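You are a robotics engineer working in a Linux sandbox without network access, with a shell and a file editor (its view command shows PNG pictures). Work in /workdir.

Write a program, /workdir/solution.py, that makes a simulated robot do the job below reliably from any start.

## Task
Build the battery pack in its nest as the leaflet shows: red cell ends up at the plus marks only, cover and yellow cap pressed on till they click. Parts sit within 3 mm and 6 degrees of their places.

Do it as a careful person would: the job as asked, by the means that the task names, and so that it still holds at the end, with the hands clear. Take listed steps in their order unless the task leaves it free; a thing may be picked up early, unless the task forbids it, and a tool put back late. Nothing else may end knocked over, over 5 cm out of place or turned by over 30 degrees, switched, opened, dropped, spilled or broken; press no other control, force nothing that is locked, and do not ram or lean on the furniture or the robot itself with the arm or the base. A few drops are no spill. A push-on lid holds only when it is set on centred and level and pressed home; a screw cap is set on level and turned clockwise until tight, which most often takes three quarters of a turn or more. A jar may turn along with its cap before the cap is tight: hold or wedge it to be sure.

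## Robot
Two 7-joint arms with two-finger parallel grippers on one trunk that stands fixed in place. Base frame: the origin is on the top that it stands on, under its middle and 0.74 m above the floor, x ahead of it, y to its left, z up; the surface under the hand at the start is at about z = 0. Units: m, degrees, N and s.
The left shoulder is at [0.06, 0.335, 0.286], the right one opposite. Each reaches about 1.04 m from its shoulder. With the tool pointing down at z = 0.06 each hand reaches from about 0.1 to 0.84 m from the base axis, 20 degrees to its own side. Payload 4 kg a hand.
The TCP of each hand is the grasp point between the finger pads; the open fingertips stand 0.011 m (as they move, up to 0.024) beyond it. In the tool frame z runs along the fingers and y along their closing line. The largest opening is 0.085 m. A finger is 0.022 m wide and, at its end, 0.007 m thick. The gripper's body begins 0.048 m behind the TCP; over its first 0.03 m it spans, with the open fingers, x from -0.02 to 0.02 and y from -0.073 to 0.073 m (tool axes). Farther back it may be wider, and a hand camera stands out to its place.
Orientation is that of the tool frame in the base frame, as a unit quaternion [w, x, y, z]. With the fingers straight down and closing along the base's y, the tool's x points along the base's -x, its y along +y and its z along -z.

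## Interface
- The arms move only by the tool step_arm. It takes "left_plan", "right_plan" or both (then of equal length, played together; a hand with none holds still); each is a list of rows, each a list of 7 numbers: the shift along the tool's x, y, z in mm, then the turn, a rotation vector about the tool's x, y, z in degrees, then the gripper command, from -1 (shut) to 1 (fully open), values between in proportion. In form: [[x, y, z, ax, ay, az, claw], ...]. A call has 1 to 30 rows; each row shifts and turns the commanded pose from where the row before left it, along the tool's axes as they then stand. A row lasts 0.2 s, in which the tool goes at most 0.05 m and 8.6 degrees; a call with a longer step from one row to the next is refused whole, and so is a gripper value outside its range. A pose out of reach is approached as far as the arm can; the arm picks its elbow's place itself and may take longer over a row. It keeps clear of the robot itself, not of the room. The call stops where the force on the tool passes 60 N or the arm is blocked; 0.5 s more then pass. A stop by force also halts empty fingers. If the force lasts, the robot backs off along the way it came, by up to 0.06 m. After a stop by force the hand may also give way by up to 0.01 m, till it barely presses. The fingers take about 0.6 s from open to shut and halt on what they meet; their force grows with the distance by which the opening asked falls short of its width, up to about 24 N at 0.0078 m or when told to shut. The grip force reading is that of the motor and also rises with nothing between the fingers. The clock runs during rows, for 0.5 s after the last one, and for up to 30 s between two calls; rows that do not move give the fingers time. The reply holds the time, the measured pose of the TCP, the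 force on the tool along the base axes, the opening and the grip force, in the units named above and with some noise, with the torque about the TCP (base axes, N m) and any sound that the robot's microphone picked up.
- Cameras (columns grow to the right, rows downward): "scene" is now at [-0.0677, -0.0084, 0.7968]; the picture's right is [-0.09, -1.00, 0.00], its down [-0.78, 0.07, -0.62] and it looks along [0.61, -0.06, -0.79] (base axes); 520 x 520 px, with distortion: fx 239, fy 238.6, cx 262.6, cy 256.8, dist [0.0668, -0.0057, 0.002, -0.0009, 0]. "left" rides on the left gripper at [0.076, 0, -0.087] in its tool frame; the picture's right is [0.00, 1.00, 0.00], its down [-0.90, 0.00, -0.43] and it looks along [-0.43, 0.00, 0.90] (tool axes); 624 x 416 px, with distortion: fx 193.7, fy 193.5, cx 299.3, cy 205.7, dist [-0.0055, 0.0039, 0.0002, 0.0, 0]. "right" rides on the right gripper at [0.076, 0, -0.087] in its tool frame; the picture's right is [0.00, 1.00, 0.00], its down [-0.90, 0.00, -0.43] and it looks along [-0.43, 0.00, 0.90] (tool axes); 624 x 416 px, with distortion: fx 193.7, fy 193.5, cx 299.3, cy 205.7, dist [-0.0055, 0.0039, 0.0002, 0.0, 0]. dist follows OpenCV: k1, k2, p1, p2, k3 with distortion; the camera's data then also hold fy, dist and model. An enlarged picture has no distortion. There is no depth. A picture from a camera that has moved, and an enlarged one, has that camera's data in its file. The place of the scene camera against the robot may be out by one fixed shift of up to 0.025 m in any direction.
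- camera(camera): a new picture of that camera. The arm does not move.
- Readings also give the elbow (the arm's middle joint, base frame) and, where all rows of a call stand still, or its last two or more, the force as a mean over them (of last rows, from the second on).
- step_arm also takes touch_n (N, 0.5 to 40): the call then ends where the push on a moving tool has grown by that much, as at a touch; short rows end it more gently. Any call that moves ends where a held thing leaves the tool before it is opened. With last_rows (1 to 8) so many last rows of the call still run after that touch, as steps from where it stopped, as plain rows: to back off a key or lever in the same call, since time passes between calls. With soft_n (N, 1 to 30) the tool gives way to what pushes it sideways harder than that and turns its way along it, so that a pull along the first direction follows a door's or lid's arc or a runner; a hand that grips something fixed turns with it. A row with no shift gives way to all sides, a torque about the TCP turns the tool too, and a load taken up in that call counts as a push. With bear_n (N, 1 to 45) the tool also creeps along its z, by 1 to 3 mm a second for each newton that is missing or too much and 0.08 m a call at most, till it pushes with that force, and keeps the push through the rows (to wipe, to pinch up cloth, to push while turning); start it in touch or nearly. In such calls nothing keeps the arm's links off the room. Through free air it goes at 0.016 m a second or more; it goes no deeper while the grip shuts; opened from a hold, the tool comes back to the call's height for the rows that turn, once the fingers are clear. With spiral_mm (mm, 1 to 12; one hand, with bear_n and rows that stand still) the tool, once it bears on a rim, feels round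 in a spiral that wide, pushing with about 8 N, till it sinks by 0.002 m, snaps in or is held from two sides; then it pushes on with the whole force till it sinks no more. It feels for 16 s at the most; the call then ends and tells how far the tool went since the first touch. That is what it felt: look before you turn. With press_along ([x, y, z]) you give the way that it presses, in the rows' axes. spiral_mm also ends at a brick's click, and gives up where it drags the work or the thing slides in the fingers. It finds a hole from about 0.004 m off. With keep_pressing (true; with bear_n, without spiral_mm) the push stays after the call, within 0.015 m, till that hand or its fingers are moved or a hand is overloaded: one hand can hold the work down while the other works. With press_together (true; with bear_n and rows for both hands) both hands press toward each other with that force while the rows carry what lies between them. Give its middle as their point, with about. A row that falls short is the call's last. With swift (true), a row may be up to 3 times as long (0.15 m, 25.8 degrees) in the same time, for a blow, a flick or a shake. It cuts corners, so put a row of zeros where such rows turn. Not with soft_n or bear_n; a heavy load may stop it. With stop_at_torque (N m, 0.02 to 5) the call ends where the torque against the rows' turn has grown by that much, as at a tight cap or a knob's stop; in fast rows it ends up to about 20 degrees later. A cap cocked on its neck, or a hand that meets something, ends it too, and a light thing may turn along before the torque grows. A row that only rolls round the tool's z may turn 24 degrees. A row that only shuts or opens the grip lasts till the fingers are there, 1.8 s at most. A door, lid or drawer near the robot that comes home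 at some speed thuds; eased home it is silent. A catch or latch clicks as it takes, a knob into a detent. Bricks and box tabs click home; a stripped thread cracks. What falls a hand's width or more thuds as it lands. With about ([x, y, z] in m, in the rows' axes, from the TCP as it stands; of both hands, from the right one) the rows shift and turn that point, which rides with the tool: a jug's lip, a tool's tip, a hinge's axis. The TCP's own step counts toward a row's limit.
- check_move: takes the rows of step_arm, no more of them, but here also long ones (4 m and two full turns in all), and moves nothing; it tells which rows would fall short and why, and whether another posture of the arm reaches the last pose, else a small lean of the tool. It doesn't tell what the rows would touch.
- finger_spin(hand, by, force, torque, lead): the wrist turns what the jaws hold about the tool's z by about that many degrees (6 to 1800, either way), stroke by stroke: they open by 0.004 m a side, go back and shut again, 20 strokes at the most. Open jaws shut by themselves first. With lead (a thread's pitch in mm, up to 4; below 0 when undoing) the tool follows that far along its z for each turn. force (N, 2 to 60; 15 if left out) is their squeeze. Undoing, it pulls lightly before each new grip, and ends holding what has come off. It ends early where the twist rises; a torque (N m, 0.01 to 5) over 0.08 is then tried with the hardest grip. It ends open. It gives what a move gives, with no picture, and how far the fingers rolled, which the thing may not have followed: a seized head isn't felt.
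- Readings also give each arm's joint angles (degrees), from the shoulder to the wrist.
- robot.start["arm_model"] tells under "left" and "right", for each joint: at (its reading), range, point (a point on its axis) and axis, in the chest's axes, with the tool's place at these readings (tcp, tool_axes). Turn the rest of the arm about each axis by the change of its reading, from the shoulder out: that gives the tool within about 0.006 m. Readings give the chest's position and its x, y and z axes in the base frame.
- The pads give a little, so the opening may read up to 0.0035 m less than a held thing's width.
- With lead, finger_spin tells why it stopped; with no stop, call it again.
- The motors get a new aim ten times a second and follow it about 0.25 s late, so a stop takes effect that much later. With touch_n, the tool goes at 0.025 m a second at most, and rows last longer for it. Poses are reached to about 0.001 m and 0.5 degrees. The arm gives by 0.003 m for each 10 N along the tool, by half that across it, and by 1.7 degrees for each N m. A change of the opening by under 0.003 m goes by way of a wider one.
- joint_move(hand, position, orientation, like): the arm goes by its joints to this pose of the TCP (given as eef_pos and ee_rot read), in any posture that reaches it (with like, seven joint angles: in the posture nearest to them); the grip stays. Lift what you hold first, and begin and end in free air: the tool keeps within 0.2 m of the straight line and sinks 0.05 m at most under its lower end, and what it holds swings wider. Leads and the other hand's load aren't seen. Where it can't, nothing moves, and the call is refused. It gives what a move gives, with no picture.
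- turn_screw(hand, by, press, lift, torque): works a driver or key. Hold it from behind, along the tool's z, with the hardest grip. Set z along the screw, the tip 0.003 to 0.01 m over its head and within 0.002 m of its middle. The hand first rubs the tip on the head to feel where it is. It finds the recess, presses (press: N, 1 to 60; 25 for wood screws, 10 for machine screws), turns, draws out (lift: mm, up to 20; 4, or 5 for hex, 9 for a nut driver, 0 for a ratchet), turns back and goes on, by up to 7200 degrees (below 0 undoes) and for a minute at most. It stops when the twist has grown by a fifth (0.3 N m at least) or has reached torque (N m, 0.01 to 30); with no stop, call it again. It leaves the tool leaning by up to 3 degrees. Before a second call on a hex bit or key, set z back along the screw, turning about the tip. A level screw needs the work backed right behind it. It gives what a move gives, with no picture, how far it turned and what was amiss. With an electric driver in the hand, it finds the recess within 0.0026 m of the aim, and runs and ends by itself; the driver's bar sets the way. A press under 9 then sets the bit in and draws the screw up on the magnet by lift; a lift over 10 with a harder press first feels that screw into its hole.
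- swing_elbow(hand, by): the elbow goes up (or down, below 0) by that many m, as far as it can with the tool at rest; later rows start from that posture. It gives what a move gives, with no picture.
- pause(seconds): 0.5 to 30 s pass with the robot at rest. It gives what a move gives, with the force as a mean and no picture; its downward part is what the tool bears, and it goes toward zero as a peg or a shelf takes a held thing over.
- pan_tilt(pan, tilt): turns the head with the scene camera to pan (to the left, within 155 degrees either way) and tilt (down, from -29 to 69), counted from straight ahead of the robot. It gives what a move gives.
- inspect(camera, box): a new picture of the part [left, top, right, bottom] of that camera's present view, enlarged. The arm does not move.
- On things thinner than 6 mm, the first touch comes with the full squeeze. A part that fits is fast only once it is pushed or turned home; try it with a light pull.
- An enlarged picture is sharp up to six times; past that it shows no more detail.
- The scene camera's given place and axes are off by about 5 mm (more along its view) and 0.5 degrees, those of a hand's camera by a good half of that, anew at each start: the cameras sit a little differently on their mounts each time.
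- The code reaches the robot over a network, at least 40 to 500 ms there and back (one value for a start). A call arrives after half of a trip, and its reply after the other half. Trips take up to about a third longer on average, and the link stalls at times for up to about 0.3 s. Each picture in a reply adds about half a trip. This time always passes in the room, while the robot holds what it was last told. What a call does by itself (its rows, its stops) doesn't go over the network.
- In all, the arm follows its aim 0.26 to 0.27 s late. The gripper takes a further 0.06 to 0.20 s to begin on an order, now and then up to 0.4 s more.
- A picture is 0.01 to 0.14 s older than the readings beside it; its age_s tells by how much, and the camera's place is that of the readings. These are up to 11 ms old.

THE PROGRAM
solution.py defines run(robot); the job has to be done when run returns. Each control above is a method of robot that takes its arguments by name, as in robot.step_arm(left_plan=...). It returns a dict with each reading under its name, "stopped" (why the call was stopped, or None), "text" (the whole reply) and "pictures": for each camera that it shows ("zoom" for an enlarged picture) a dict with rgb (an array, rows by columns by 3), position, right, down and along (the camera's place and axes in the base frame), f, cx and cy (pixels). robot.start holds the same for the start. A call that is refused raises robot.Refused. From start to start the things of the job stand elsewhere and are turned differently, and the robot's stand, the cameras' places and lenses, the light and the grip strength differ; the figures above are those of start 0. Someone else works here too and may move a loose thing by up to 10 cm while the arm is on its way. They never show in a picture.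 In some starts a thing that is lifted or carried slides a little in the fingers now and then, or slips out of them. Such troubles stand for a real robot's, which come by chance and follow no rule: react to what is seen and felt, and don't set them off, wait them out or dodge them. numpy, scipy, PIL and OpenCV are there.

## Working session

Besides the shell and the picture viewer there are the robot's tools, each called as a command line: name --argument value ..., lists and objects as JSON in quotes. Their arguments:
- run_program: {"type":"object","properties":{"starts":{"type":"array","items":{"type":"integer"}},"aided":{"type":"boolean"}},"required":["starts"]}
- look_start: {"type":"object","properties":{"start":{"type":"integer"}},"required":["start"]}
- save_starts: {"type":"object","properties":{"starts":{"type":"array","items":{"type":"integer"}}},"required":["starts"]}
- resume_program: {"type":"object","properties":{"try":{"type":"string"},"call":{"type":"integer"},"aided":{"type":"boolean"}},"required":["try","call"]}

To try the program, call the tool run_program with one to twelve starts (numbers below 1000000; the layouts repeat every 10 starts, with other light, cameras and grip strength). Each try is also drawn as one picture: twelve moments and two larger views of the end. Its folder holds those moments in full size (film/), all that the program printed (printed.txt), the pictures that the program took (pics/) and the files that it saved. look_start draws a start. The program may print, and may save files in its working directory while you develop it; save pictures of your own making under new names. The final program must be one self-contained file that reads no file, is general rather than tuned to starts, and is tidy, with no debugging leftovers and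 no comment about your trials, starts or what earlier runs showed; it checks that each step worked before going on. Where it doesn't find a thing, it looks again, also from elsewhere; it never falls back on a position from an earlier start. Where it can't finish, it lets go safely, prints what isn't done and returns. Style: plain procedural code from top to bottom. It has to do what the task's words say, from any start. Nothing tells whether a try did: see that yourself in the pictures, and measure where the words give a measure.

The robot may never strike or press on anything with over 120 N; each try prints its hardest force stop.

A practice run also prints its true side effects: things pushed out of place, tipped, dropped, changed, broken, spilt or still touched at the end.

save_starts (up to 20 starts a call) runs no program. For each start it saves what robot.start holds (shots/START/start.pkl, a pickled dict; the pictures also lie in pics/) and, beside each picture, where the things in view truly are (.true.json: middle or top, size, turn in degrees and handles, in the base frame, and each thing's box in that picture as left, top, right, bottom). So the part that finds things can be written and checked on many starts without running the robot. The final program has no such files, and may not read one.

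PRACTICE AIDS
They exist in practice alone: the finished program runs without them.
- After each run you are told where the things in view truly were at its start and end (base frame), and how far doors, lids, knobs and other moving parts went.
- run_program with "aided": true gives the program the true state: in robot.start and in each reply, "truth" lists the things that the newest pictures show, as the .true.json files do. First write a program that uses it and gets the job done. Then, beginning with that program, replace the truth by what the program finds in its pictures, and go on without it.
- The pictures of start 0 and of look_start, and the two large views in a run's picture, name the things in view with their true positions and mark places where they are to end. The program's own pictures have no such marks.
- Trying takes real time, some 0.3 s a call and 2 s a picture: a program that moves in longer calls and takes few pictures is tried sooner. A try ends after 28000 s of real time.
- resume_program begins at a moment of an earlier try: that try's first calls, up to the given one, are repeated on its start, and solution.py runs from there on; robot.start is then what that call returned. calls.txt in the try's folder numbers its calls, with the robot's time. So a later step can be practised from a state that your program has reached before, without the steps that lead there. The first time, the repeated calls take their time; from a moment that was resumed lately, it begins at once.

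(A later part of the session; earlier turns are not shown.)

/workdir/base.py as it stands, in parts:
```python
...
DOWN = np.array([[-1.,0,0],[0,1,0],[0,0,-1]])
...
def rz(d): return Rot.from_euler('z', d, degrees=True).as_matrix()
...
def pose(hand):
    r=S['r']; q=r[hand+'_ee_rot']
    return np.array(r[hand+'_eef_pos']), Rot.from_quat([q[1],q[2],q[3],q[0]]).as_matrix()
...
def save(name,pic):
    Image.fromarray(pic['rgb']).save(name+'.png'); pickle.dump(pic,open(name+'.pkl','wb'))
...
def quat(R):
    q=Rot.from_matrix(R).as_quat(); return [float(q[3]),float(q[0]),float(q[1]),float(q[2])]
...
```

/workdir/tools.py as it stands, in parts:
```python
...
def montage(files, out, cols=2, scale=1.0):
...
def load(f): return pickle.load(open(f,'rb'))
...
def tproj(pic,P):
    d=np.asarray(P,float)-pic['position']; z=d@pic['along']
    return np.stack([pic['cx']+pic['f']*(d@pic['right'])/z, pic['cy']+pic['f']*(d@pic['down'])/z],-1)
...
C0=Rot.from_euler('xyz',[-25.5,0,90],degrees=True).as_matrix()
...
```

View /workdir/tmp/m.png

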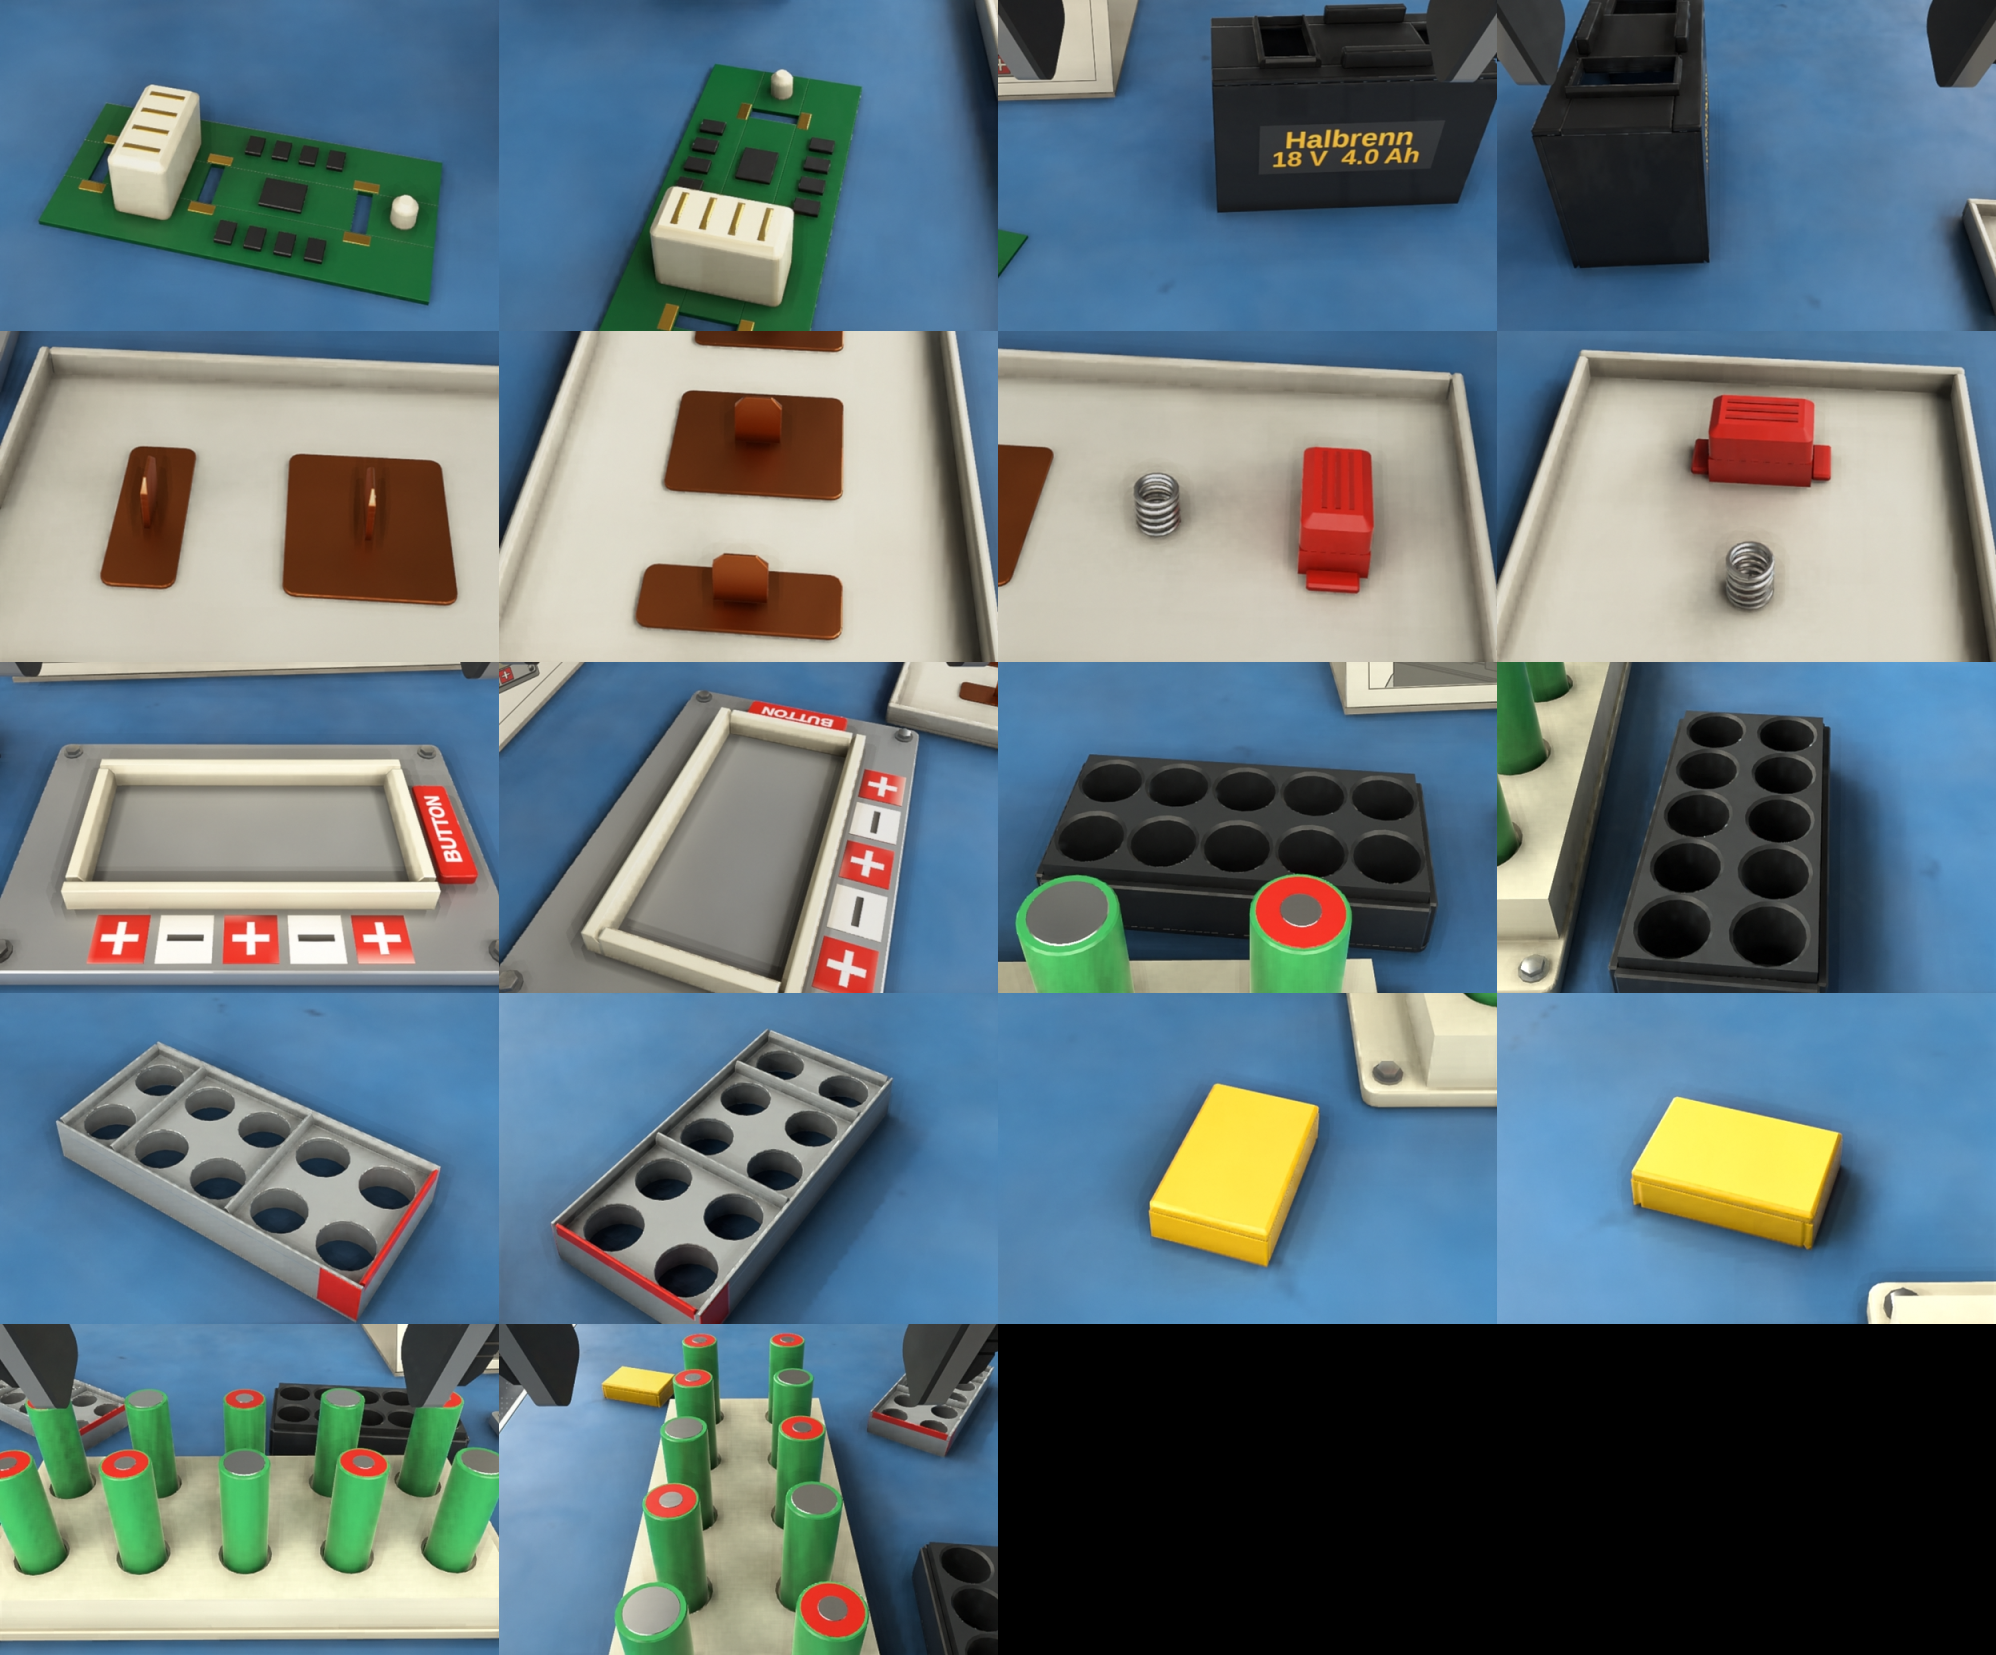

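```bash
cd /workdir; cat > fitdims.py <<'E'
from tools import *
def box(u,v,z0,z1,cu=0,cv=0,ch=0):
    if ch==0: xy=[(a*u/2,b*v/2) for a in(-1,1) for b in(-1,1)]
    else: xy=[(a*(u/2-c),b*(v/2-d)) for a in(-1,1) for b in(-1,1) for c,d in((ch,0),(0,ch))]
    return np.array([(x+cu,y+cv,z) for x,y in xy for z in (z0,z1+1e-6)])
def disc(d,z0,z1,cu=0,cv=0,n=24):
    a=np.arange(n)*2*np.pi/n
    return np.array([(cu+d/2*np.cos(t),cv+d/2*np.sin(t),z) for t in a for z in (z0,z1+1e-6)])
def chan(rgb,k):
    r,g,b=cv2.split(cv2.GaussianBlur(rgb.astype(np.float32),(0,0),1.0))
    return {'light':(r+g+b)/3,'dark':-(r+g+b)/3,'red':r-g,'green':g-np.maximum(r,b),'warm':r-b,'noblue':-b,'g':g,'-g':-g,'gb':g-b,'r':r,'-r':-r}[k]
def mm(p):
    p=dict(p); p['position']=p['position']*1000; p['ch']={}; return p
def world(V,x):
    a=np.radians(x[2]); R=np.array([[np.cos(a),-np.sin(a),0],[np.sin(a),np.cos(a),0],[0,0,1]])
    return V@R.T+[x[0],x[1],0]
def measure(p,W,k,rng,occ=()):
    uv=tproj(p,W); idx=cv2.convexHull(uv.astype(np.float32),returnPoints=False)[:,0]
    A=[];B=[];Tt=[]
    for a,b in zip(idx,np.roll(idx,-1)):
        L=np.linalg.norm(uv[a]-uv[b])
        if L<1.5: continue
        n=max(1,int(L/8))
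        for t in (np.arange(n)+.5)/n: A.append(a);B.append(b);Tt.append(t)
    if not A: return None
    A=np.array(A);B=np.array(B);Tt=np.array(Tt)[:,None]
    q=tproj(p,W[A]*(1-Tt)+W[B]*Tt); d=uv[B]-uv[A]; d/=np.linalg.norm(d,axis=1)[:,None]; n=np.c_[d[:,1],-d[:,0]]
    n*=np.sign(((q-uv.mean(0))*n).sum(1))[:,None]
    sc=p['f']/((W.mean(0)-p['position'])@p['along']); r=max(2,int(rng*sc))
    s=np.arange(-r-2,r+2.1,1.0); X=(q[:,None]+n[:,None]*s[None,:,None]).astype(np.float32)
    if k not in p['ch']: p['ch'][k]=chan(p['rgb'],k)
    pr=cv2.remap(p['ch'][k],X[...,0],X[...,1],cv2.INTER_LINEAR); g=(pr[:,:-2]-pr[:,2:])/2
    j=g[:,1:-1].argmax(1)+1; i=np.arange(len(j)); a,b,c=g[i,j-1],g[i,j],g[i,j+1]
    ok=(b>=a)&(b>=c)&(b>1.5)&(X.min((1,2))>1)&(X[...,0].max(1)<622)&(X[...,1].max(1)<412)
    for O in occ:
        h=cv2.convexHull(tproj(p,O).astype(np.float32)); ok&=np.array([cv2.pointPolygonTest(h,tuple(map(float,t)),True)<-3 for t in q])
    off=s[j+1]+0.5*(a-c)/np.minimum(a-2*b+c,-1e-6)
    return A[ok],B[ok],Tt[ok],(q+n*off[:,None])[ok],n[ok],sc
def fit(pics,model,x0,dims,out,rngs=(2.5,1.5,1,0.7),camf=None,ncam=0,cam0=None):
    names=list(dims); x=np.r_[x0,[dims[k] for k in names],np.zeros(ncam) if cam0 is None else cam0]; xs=x.copy(); nd=len(names)
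    def get(x):
        items,occ=model(**dict(zip(names,x[3:3+nd])))
        return [(world(V,x),k) for V,k in items],[world(V,x) for V in occ],[camf(p,x[3+nd:]) for p in pics] if camf else pics
    for rng in rngs:
        items,occ,cams=get(x); M=[]
        for pi,p in enumerate(cams):
            for ii,(W,k) in enumerate(items):
                m=measure(p,W,k,rng,[o for o in occ if o.shape!=W.shape or abs(o-W).max()>1e-6])
                if m is not None and len(m[0]): M.append((pi,ii,m))
        def res(x):
            items,_,cams=get(x); o=[(x-xs)*0.02]
            for pi,ii,(A,B,T,q,n,sc) in M:
                W=items[ii][0]; o.append(((tproj(cams[pi],W[A]*(1-T)+W[B]*T)-q)*n).sum(1)/sc)
            return np.concatenate(o)
        r=least_squares(res,x,loss='cauchy',f_scale=rng/5,max_nfev=12); x=r.x
    print(out,x[:3].round(2),{k:round(float(v),2) for k,v in zip(names,x[3:])},'mad',np.median(abs(r.fun)).round(3),len(r.fun))
    items,occ,cams=get(x); ims=[]
    for p in cams:
        im=np.ascontiguousarray(p['rgb'].copy())
        for W,k in items: cv2.polylines(im,[(cv2.convexHull(tproj(p,W).astype(np.float32))*16).astype(np.int32)],True,(255,0,255),1,cv2.LINE_AA,4)
        ims.append(im)
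    montage(ims[:9],'tmp/%s.png'%out,3)
    return x
OFF={'left':np.array([-0.85,0.2,-0.2]),'right':np.array([0.97,0.35,0.1])}
def camf(p,c):
    h=p['hand']; m=c[:6] if h=='left' else c[6:12]; q=dict(p); C=np.stack([p['right'],p['down'],p['along']],1)
    q['position']=p['position']-OFF[h]+C@C0.T@m[:3]; q['right'],q['down'],q['along']=(C@Rot.from_rotvec(np.radians(m[3:])).as_matrix()).T
    return q
def L(f,h):
    p=mm(load(f)); p['hand']=h; return p
if __name__=='__main__':
    pics=[L(f,'left' if 'left' in f else 'right') for f in sorted(glob.glob('runs/008_start0/left*.pkl')+glob.glob('runs/008_start0/right*.pkl'))]
    pics=[L('runs/009_start0/nest_%d.pkl'%k,'left') for k in range(3)]+pics
    def nest(z,sq,pl,pw,mv,wu,wv,wz,tu,tv,tc,tz,pitch):
        it=[]
        for k in range(5):
            u=(k-2)*pitch
            it.append((box(sq,sq,z,z,u,mv),'red' if k%2==0 else 'light'))
            it.append((box(pl,pw,z,z,u,mv),'g' if k%2==0 else 'dark'))
            if k%2==0: it.append((box(pw,pl,z,z,u,mv),'g'))
        w=box(wu,wv,z,wz); it.append((w,'warm')); it.append((box(tu,tv,z,tz,tc,0,1),'red'))
        return it,[w]
    x=fit(pics,nest,[425,-50,90],dict(z=8.1,sq=18,pl=12,pw=2.6,mv=-46,wu=126,wv=69,wz=18,tu=13,tv=48,tc=74,tz=12.8,pitch=21.5),'nest',rngs=(1.2,1,.7,.5),camf=camf,cam0=[-3.855,0.977,0.978,0.306,-0.073,-0.337,0.836,-1.436,-2.239,0.029,-0.144,0.15])
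    print(x[-12:]); np.save('tmp/cam.npy',x[-12:])
E
time python3 fitdims.py
```

```text
nest [425.09 -50.05  90.03] {'z': 8.14, 'sq': 17.91, 'pl': 12.07, 'pw': 2.66, 'mv': -45.95, 'wu': 126.41, 'wv': 68.76, 'wz': 17.85, 'tu': 12.3, 'tv': 47.54, 'tc': 74.67, 'tz': 12.41, 'pitch': 21.5} mad 0.103 9849
[-3.808  0.812  0.945  0.33  -0.052 -0.34   0.896 -1.387 -2.111  0.003 -0.146  0.173]
real	0m13.017s
user	0m15.317s
sys	0m0.686s
```

```bash
cd /workdir; cat > fd2.py <<'E'
from fitdims import *
cam=np.load('tmp/cam.npy')
def P(n,h,ys):
    fs=['runs/009_start0/%s_%d.pkl'%(n,k) for k in range(3)]+['runs/006_start0/%s_%d_%d.pkl'%(n,y,k) for y in ys for k in (0,1)]
    return [camf(L(f,h),cam) for f in fs]
def shell(z,d,pv,u1,v1,u2,v2,z2):
    it=[(disc(d,z,z,(i-2)*21.5,s*pv),'dark') for i in range(5) for s in(-1,1)]
    a=box(u1,v1,z2,z); b=box(u2,v2,0,z2)
    return it+[(a,'noblue'),(b,'noblue')],[b] if 0 else []
def shell2(z,d,pv):
    return [(disc(d,z,z,(i-2)*21.5,s*pv),'dark') for i in range(5) for s in(-1,1)],[]
def shell3(u1,v1,z,u2,v2,z2):
    a=box(u1,v1,z2,z); b=box(u2,v2,0,z2)
    return [(a,'noblue'),(b,'noblue')],[a,b]
S=P('shell','right',(0,))
fit(S,shell2,[387,-227,84],dict(z=23.5,d=20.5,pv=12.5),'shell')
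fit(S,shell3,[387,-227,84],dict(u1=107,v1=50,z=24,u2=113,v2=56,z2=19),'shell3',rngs=(1.2,1,.7))
def frame(z,d,pv,u,v,h):
    return [(disc(d,z,z,(i-2)*21.5,s*pv),'dark') for i in range(5) for s in(-1,1)]+[(box(u,v,0,h),'warm')],[]
fit(P('frame','right',(0,-90)),frame,[355,-433,55],dict(z=12,d=16,pv=12.5,u=108,v=50,h=16),'frame')
def board(u,v,t,su,sv,cu,cv,cc,h,pd,pc,ph,ku):
    c=np.r_[box(cu,cv,t,h-2,cc,0,1.5),box(cu-3,cv-3,h,h,cc,0,1)]; p=np.r_[disc(pd,t,ph-2,pc),disc(pd-3,ph,ph,pc)]
    return [(box(u,v,0,t),'green'),(c,'r'),(p,'r'),(box(12,10,t,t+1.5,ku),'-g')]+[(box(7,3.2,t,t+.2,s,k*9.3),'red') for s in(-43,-10.75,32.25) for k in(-1,1)],[c,p]
fit(P('board','left',(0,90)),board,[400,163,76],dict(u=104,v=49,t=1.6,su=4.3,sv=15,cu=16,cv=32,cc=-26.9,h=22,pd=6.5,pc=43,ph=11,ku=10),'board')
def plate(u,v,z): return [(box(u,v,4,z,0,0,1.7),'warm')],[]
fit(P('plates','left',(0,90)),plate,[524,86,86],dict(u=17,v=45,z=5),'pn')
fit(P('plates','left',(0,90)),plate,[528,138,86],dict(u=39,v=45,z=5),'pw')
def cover(u,v,h,w1,v1,c1,z1,w2,v2,c2):
    return [(box(u,v,0,h),'noblue'),(box(w1,v1,z1,z1,c1),'dark'),(box(w2,v2,h,h,c2),'dark')],[]
fit(P('cover','left',(0,90)),cover,[391.5,315.5,85],dict(u=113,v=56,h=69.5,w1=20,v1=36,c1=-25.5,z1=73,w2=19.5,v2=30,c2=43),'cover',rngs=(4,2.5,1.5,1,.7))
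def cap(u,v,h): return [(np.r_[box(u,v,0,h-1),box(u-2,v-2,h,h)],'warm')],[]
fit(P('cap','right',(0,)),cap,[560.5,-456,72],dict(u=28.5,v=44.5,h=11),'cap',rngs=(4,2.5,1.5,1,.7))
def button(u,v,h,ch,eu,ev,ez):
    a=np.r_[box(u,v,4,h-3),box(u-ch,v-ch,h,h)]; b=box(eu,ev,4,ez)
    return [(a,'red'),(b,'red')],[a,b]
fit(P('spring','left',(0,90)),button,[538.5,289,86],dict(u=15,v=25,h=26,ch=3,eu=12,ev=36,ez=6.5),'button',rngs=(3,2.5,1.5,1,.7))
def spring(d,h): return [(disc(d,4,h),'dark')],[]
fit(P('spring','left',(0,90)),spring,[535.5,249,86],dict(d=10.4,h=18),'spring',rngs=(2,1.5,1,.7))
def cell(d,z): return [(disc(d,z,z,u,v),'red') for u,v in((84,23),(0,23),(-84,23),(42,-23),(-42,-23),(-84,-23))],[]
fit(P('cells','right',(0,)),cell,[485,-300,90],dict(d=15.5,z=71),'cell')
E
time python3 fd2.py; python3 -c "
from tools import *
ims=[np.array(Image.open('tmp/%s.png'%n))[:414] for n in ('shell3','board','cover','cap','button','spring')]
montage(ims,'tmp/m.png',1,0.85)"
```

```text
shell [ 388.35 -226.9    83.92] {'z': 23.35, 'd': 20.09, 'pv': 12.49} mad 0.202 1005
shell3 [ 387.23 -226.91   83.9 ] {'u1': 107.46, 'v1': 49.87, 'z': 23.94, 'u2': 112.99, 'v2': 55.75, 'z2': 19.24} mad 0.07 445
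frame [ 355.12 -433.35   55.45] {'z': 11.31, 'd': 16.46, 'pv': 12.44, 'u': 107.4, 'v': 50.1, 'h': 15.6} mad 0.09 2544
board [399.78 162.41  76.25] {'u': 103.97, 'v': 48.58, 't': 1.19, 'su': 4.3, 'sv': 15.0, 'cu': 16.06, 'cv': 32.11, 'cc': -25.99, 'h': 21.64, 'pd': 6.83, 'pc': 43.09, 'ph': 8.88, 'ku': 9.96} mad 0.094 1936
pn [523.69  85.54  85.77] {'u': 16.96, 'v': 45.0, 'z': 4.44} mad 0.111 463
pw [527.58 137.42  85.71] {'u': 38.78, 'v': 45.01, 'z': 4.23} mad 0.132 601
cover [392.39 316.22  85.1 ] {'u': 113.71, 'v': 55.52, 'h': 69.76, 'w1': 19.06, 'v1': 35.87, 'c1': -25.52, 'z1': 74.21, 'w2': 20.42, 'v2': 29.83, 'c2': 43.35} mad 0.094 806
cap [ 560.81 -456.05   71.4 ] {'u': 28.69, 'v': 44.61, 'h': 12.07} mad 0.091 481
button [538.81 289.97  85.71] {'u': 16.11, 'v': 25.93, 'h': 19.89, 'ch': 1.0, 'eu': 11.69, 'ev': 35.89, 'ez': 5.51} mad 0.139 461
spring [535.85 248.81  69.18] {'d': 10.46, 'h': 15.14} mad 0.251 155
cell [ 485.26 -299.96   89.98] {'d': 16.27, 'z': 70.67} mad 0.074 583
real	0m14.407s
user	0m16.344s
sys	0m0.198s
```

View /workdir/tmp/m.png

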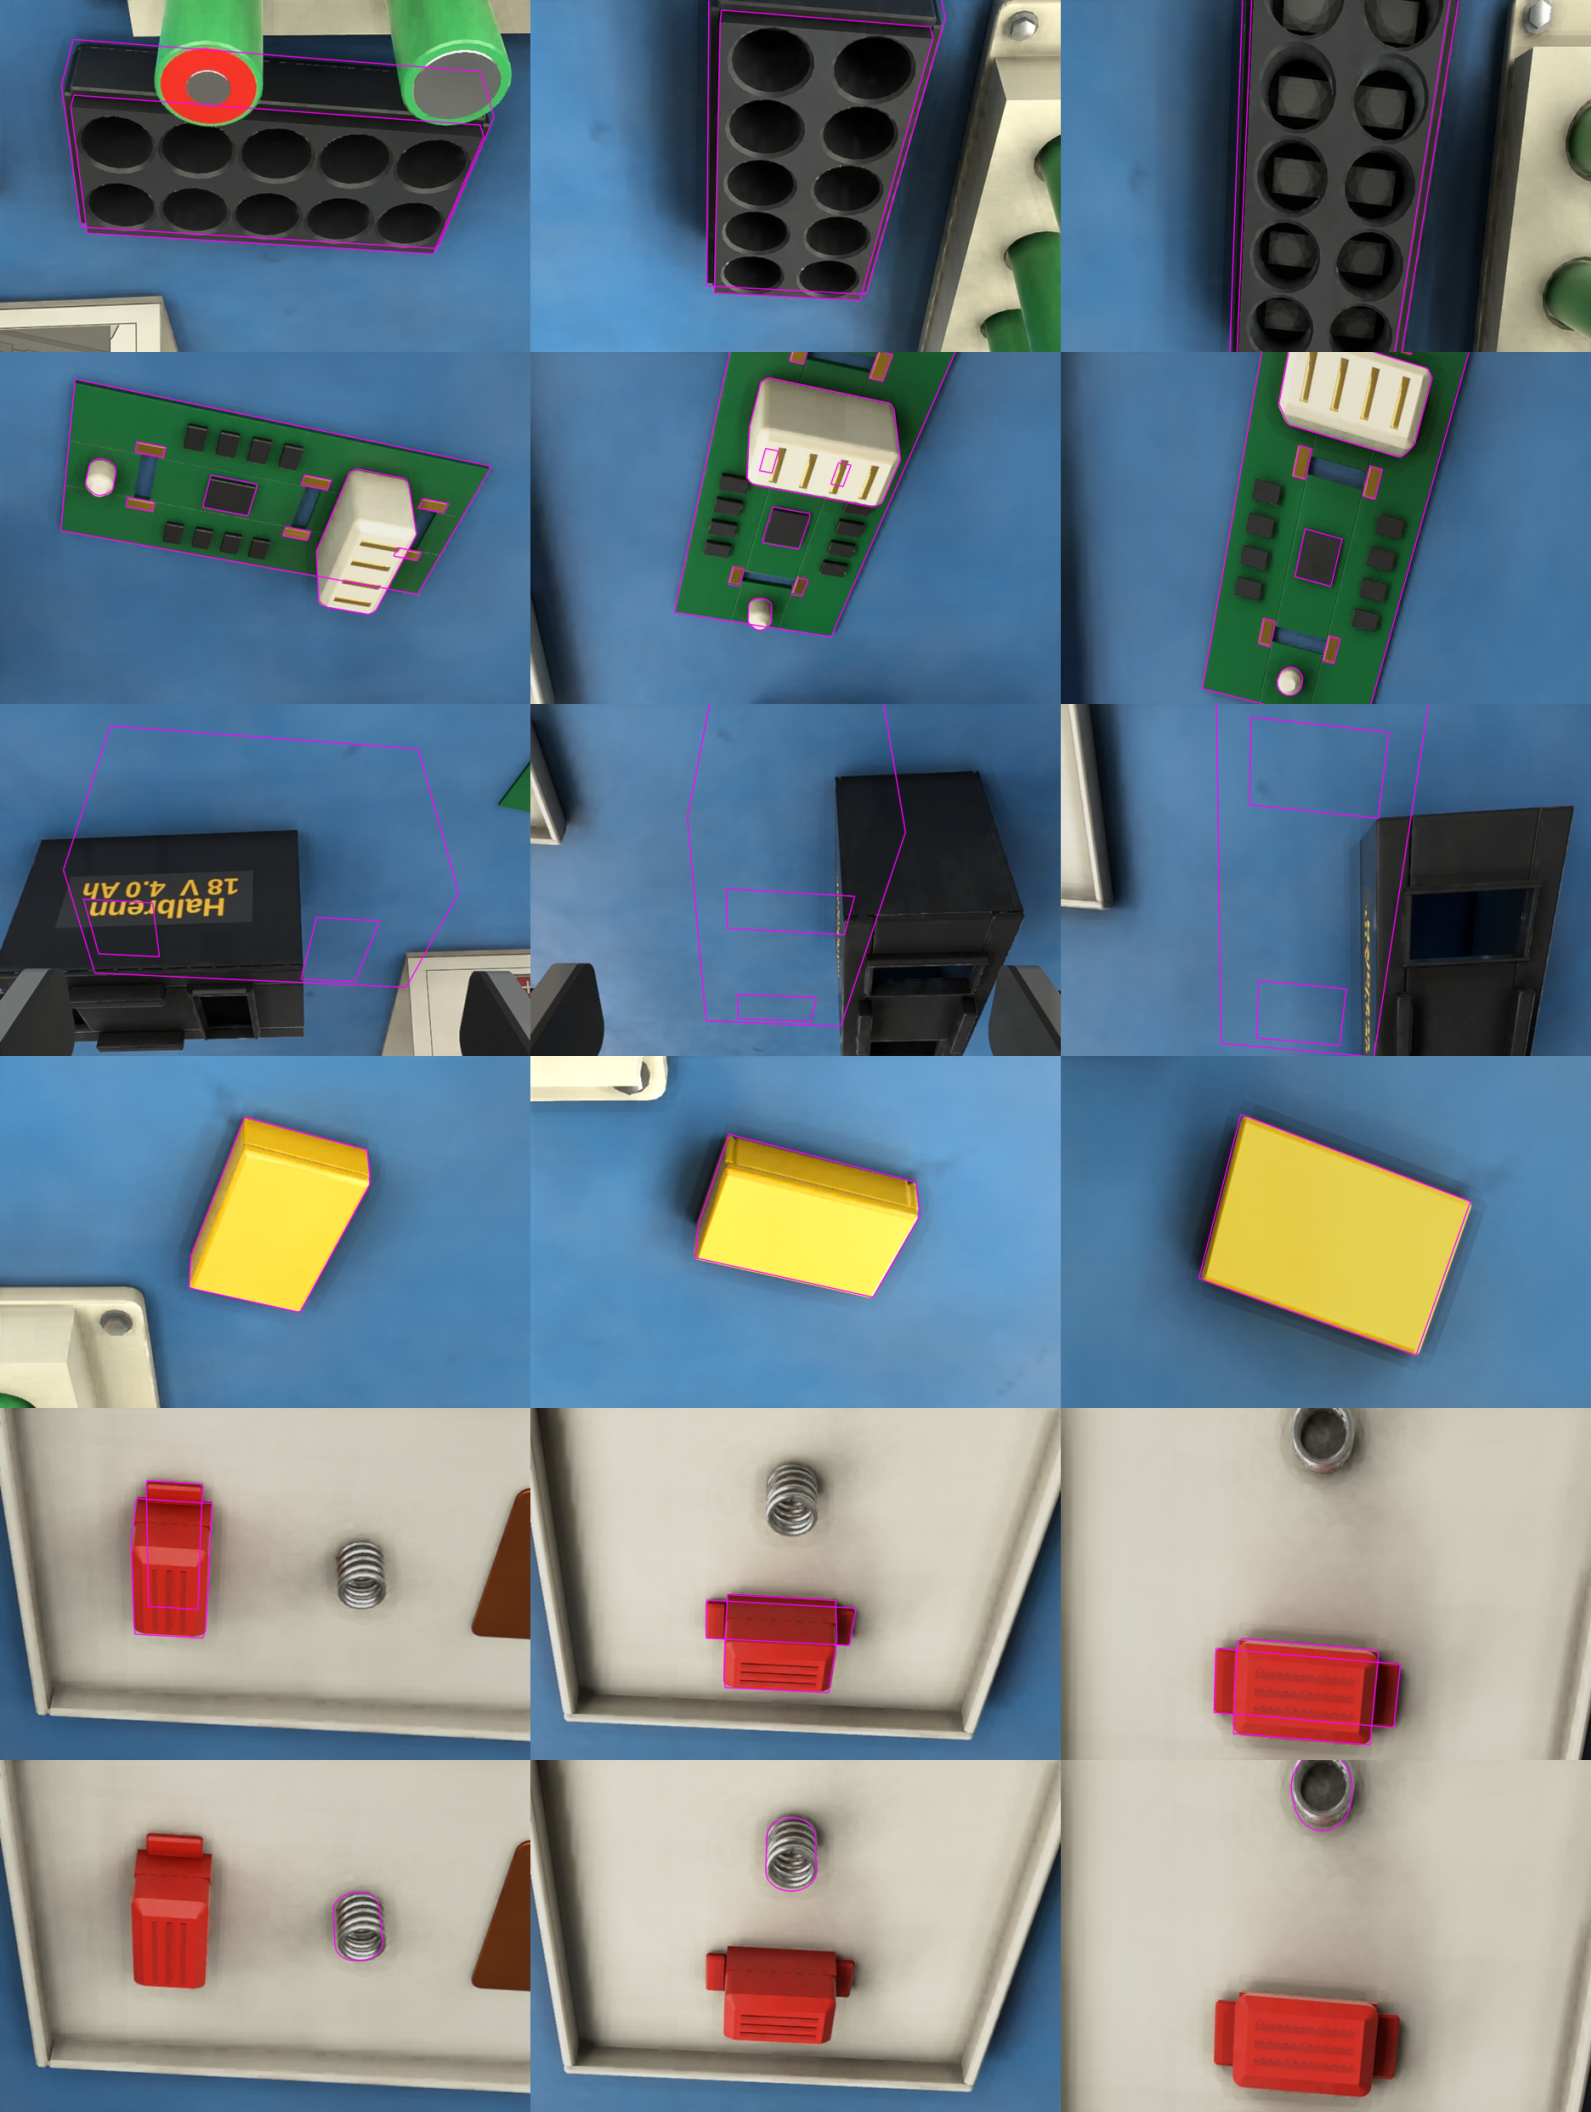

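```bash
cd /workdir; cat base.py > solution.py; cat >> solution.py <<'E'
def run(robot):
    S['r']=robot.start
    for hand,sg in (('left',1),('right',-1)):
        S['r']=robot.joint_move(hand=hand,position=[0.42,0.24*sg,0.33],orientation=quat(rz(180)@DOWN),like=[20,25,0,85,0,70,-20])
        print(S['r'][hand+'_joint angles'],S['r']['clock'])
    for hand in ('left','right'):
        pic=robot.inspect(camera=hand,box=[120,0,480,240])['pictures']['zoom']; pic['tcp']=pose(hand); save(hand,pic)
E
```

```text
(no output)
```

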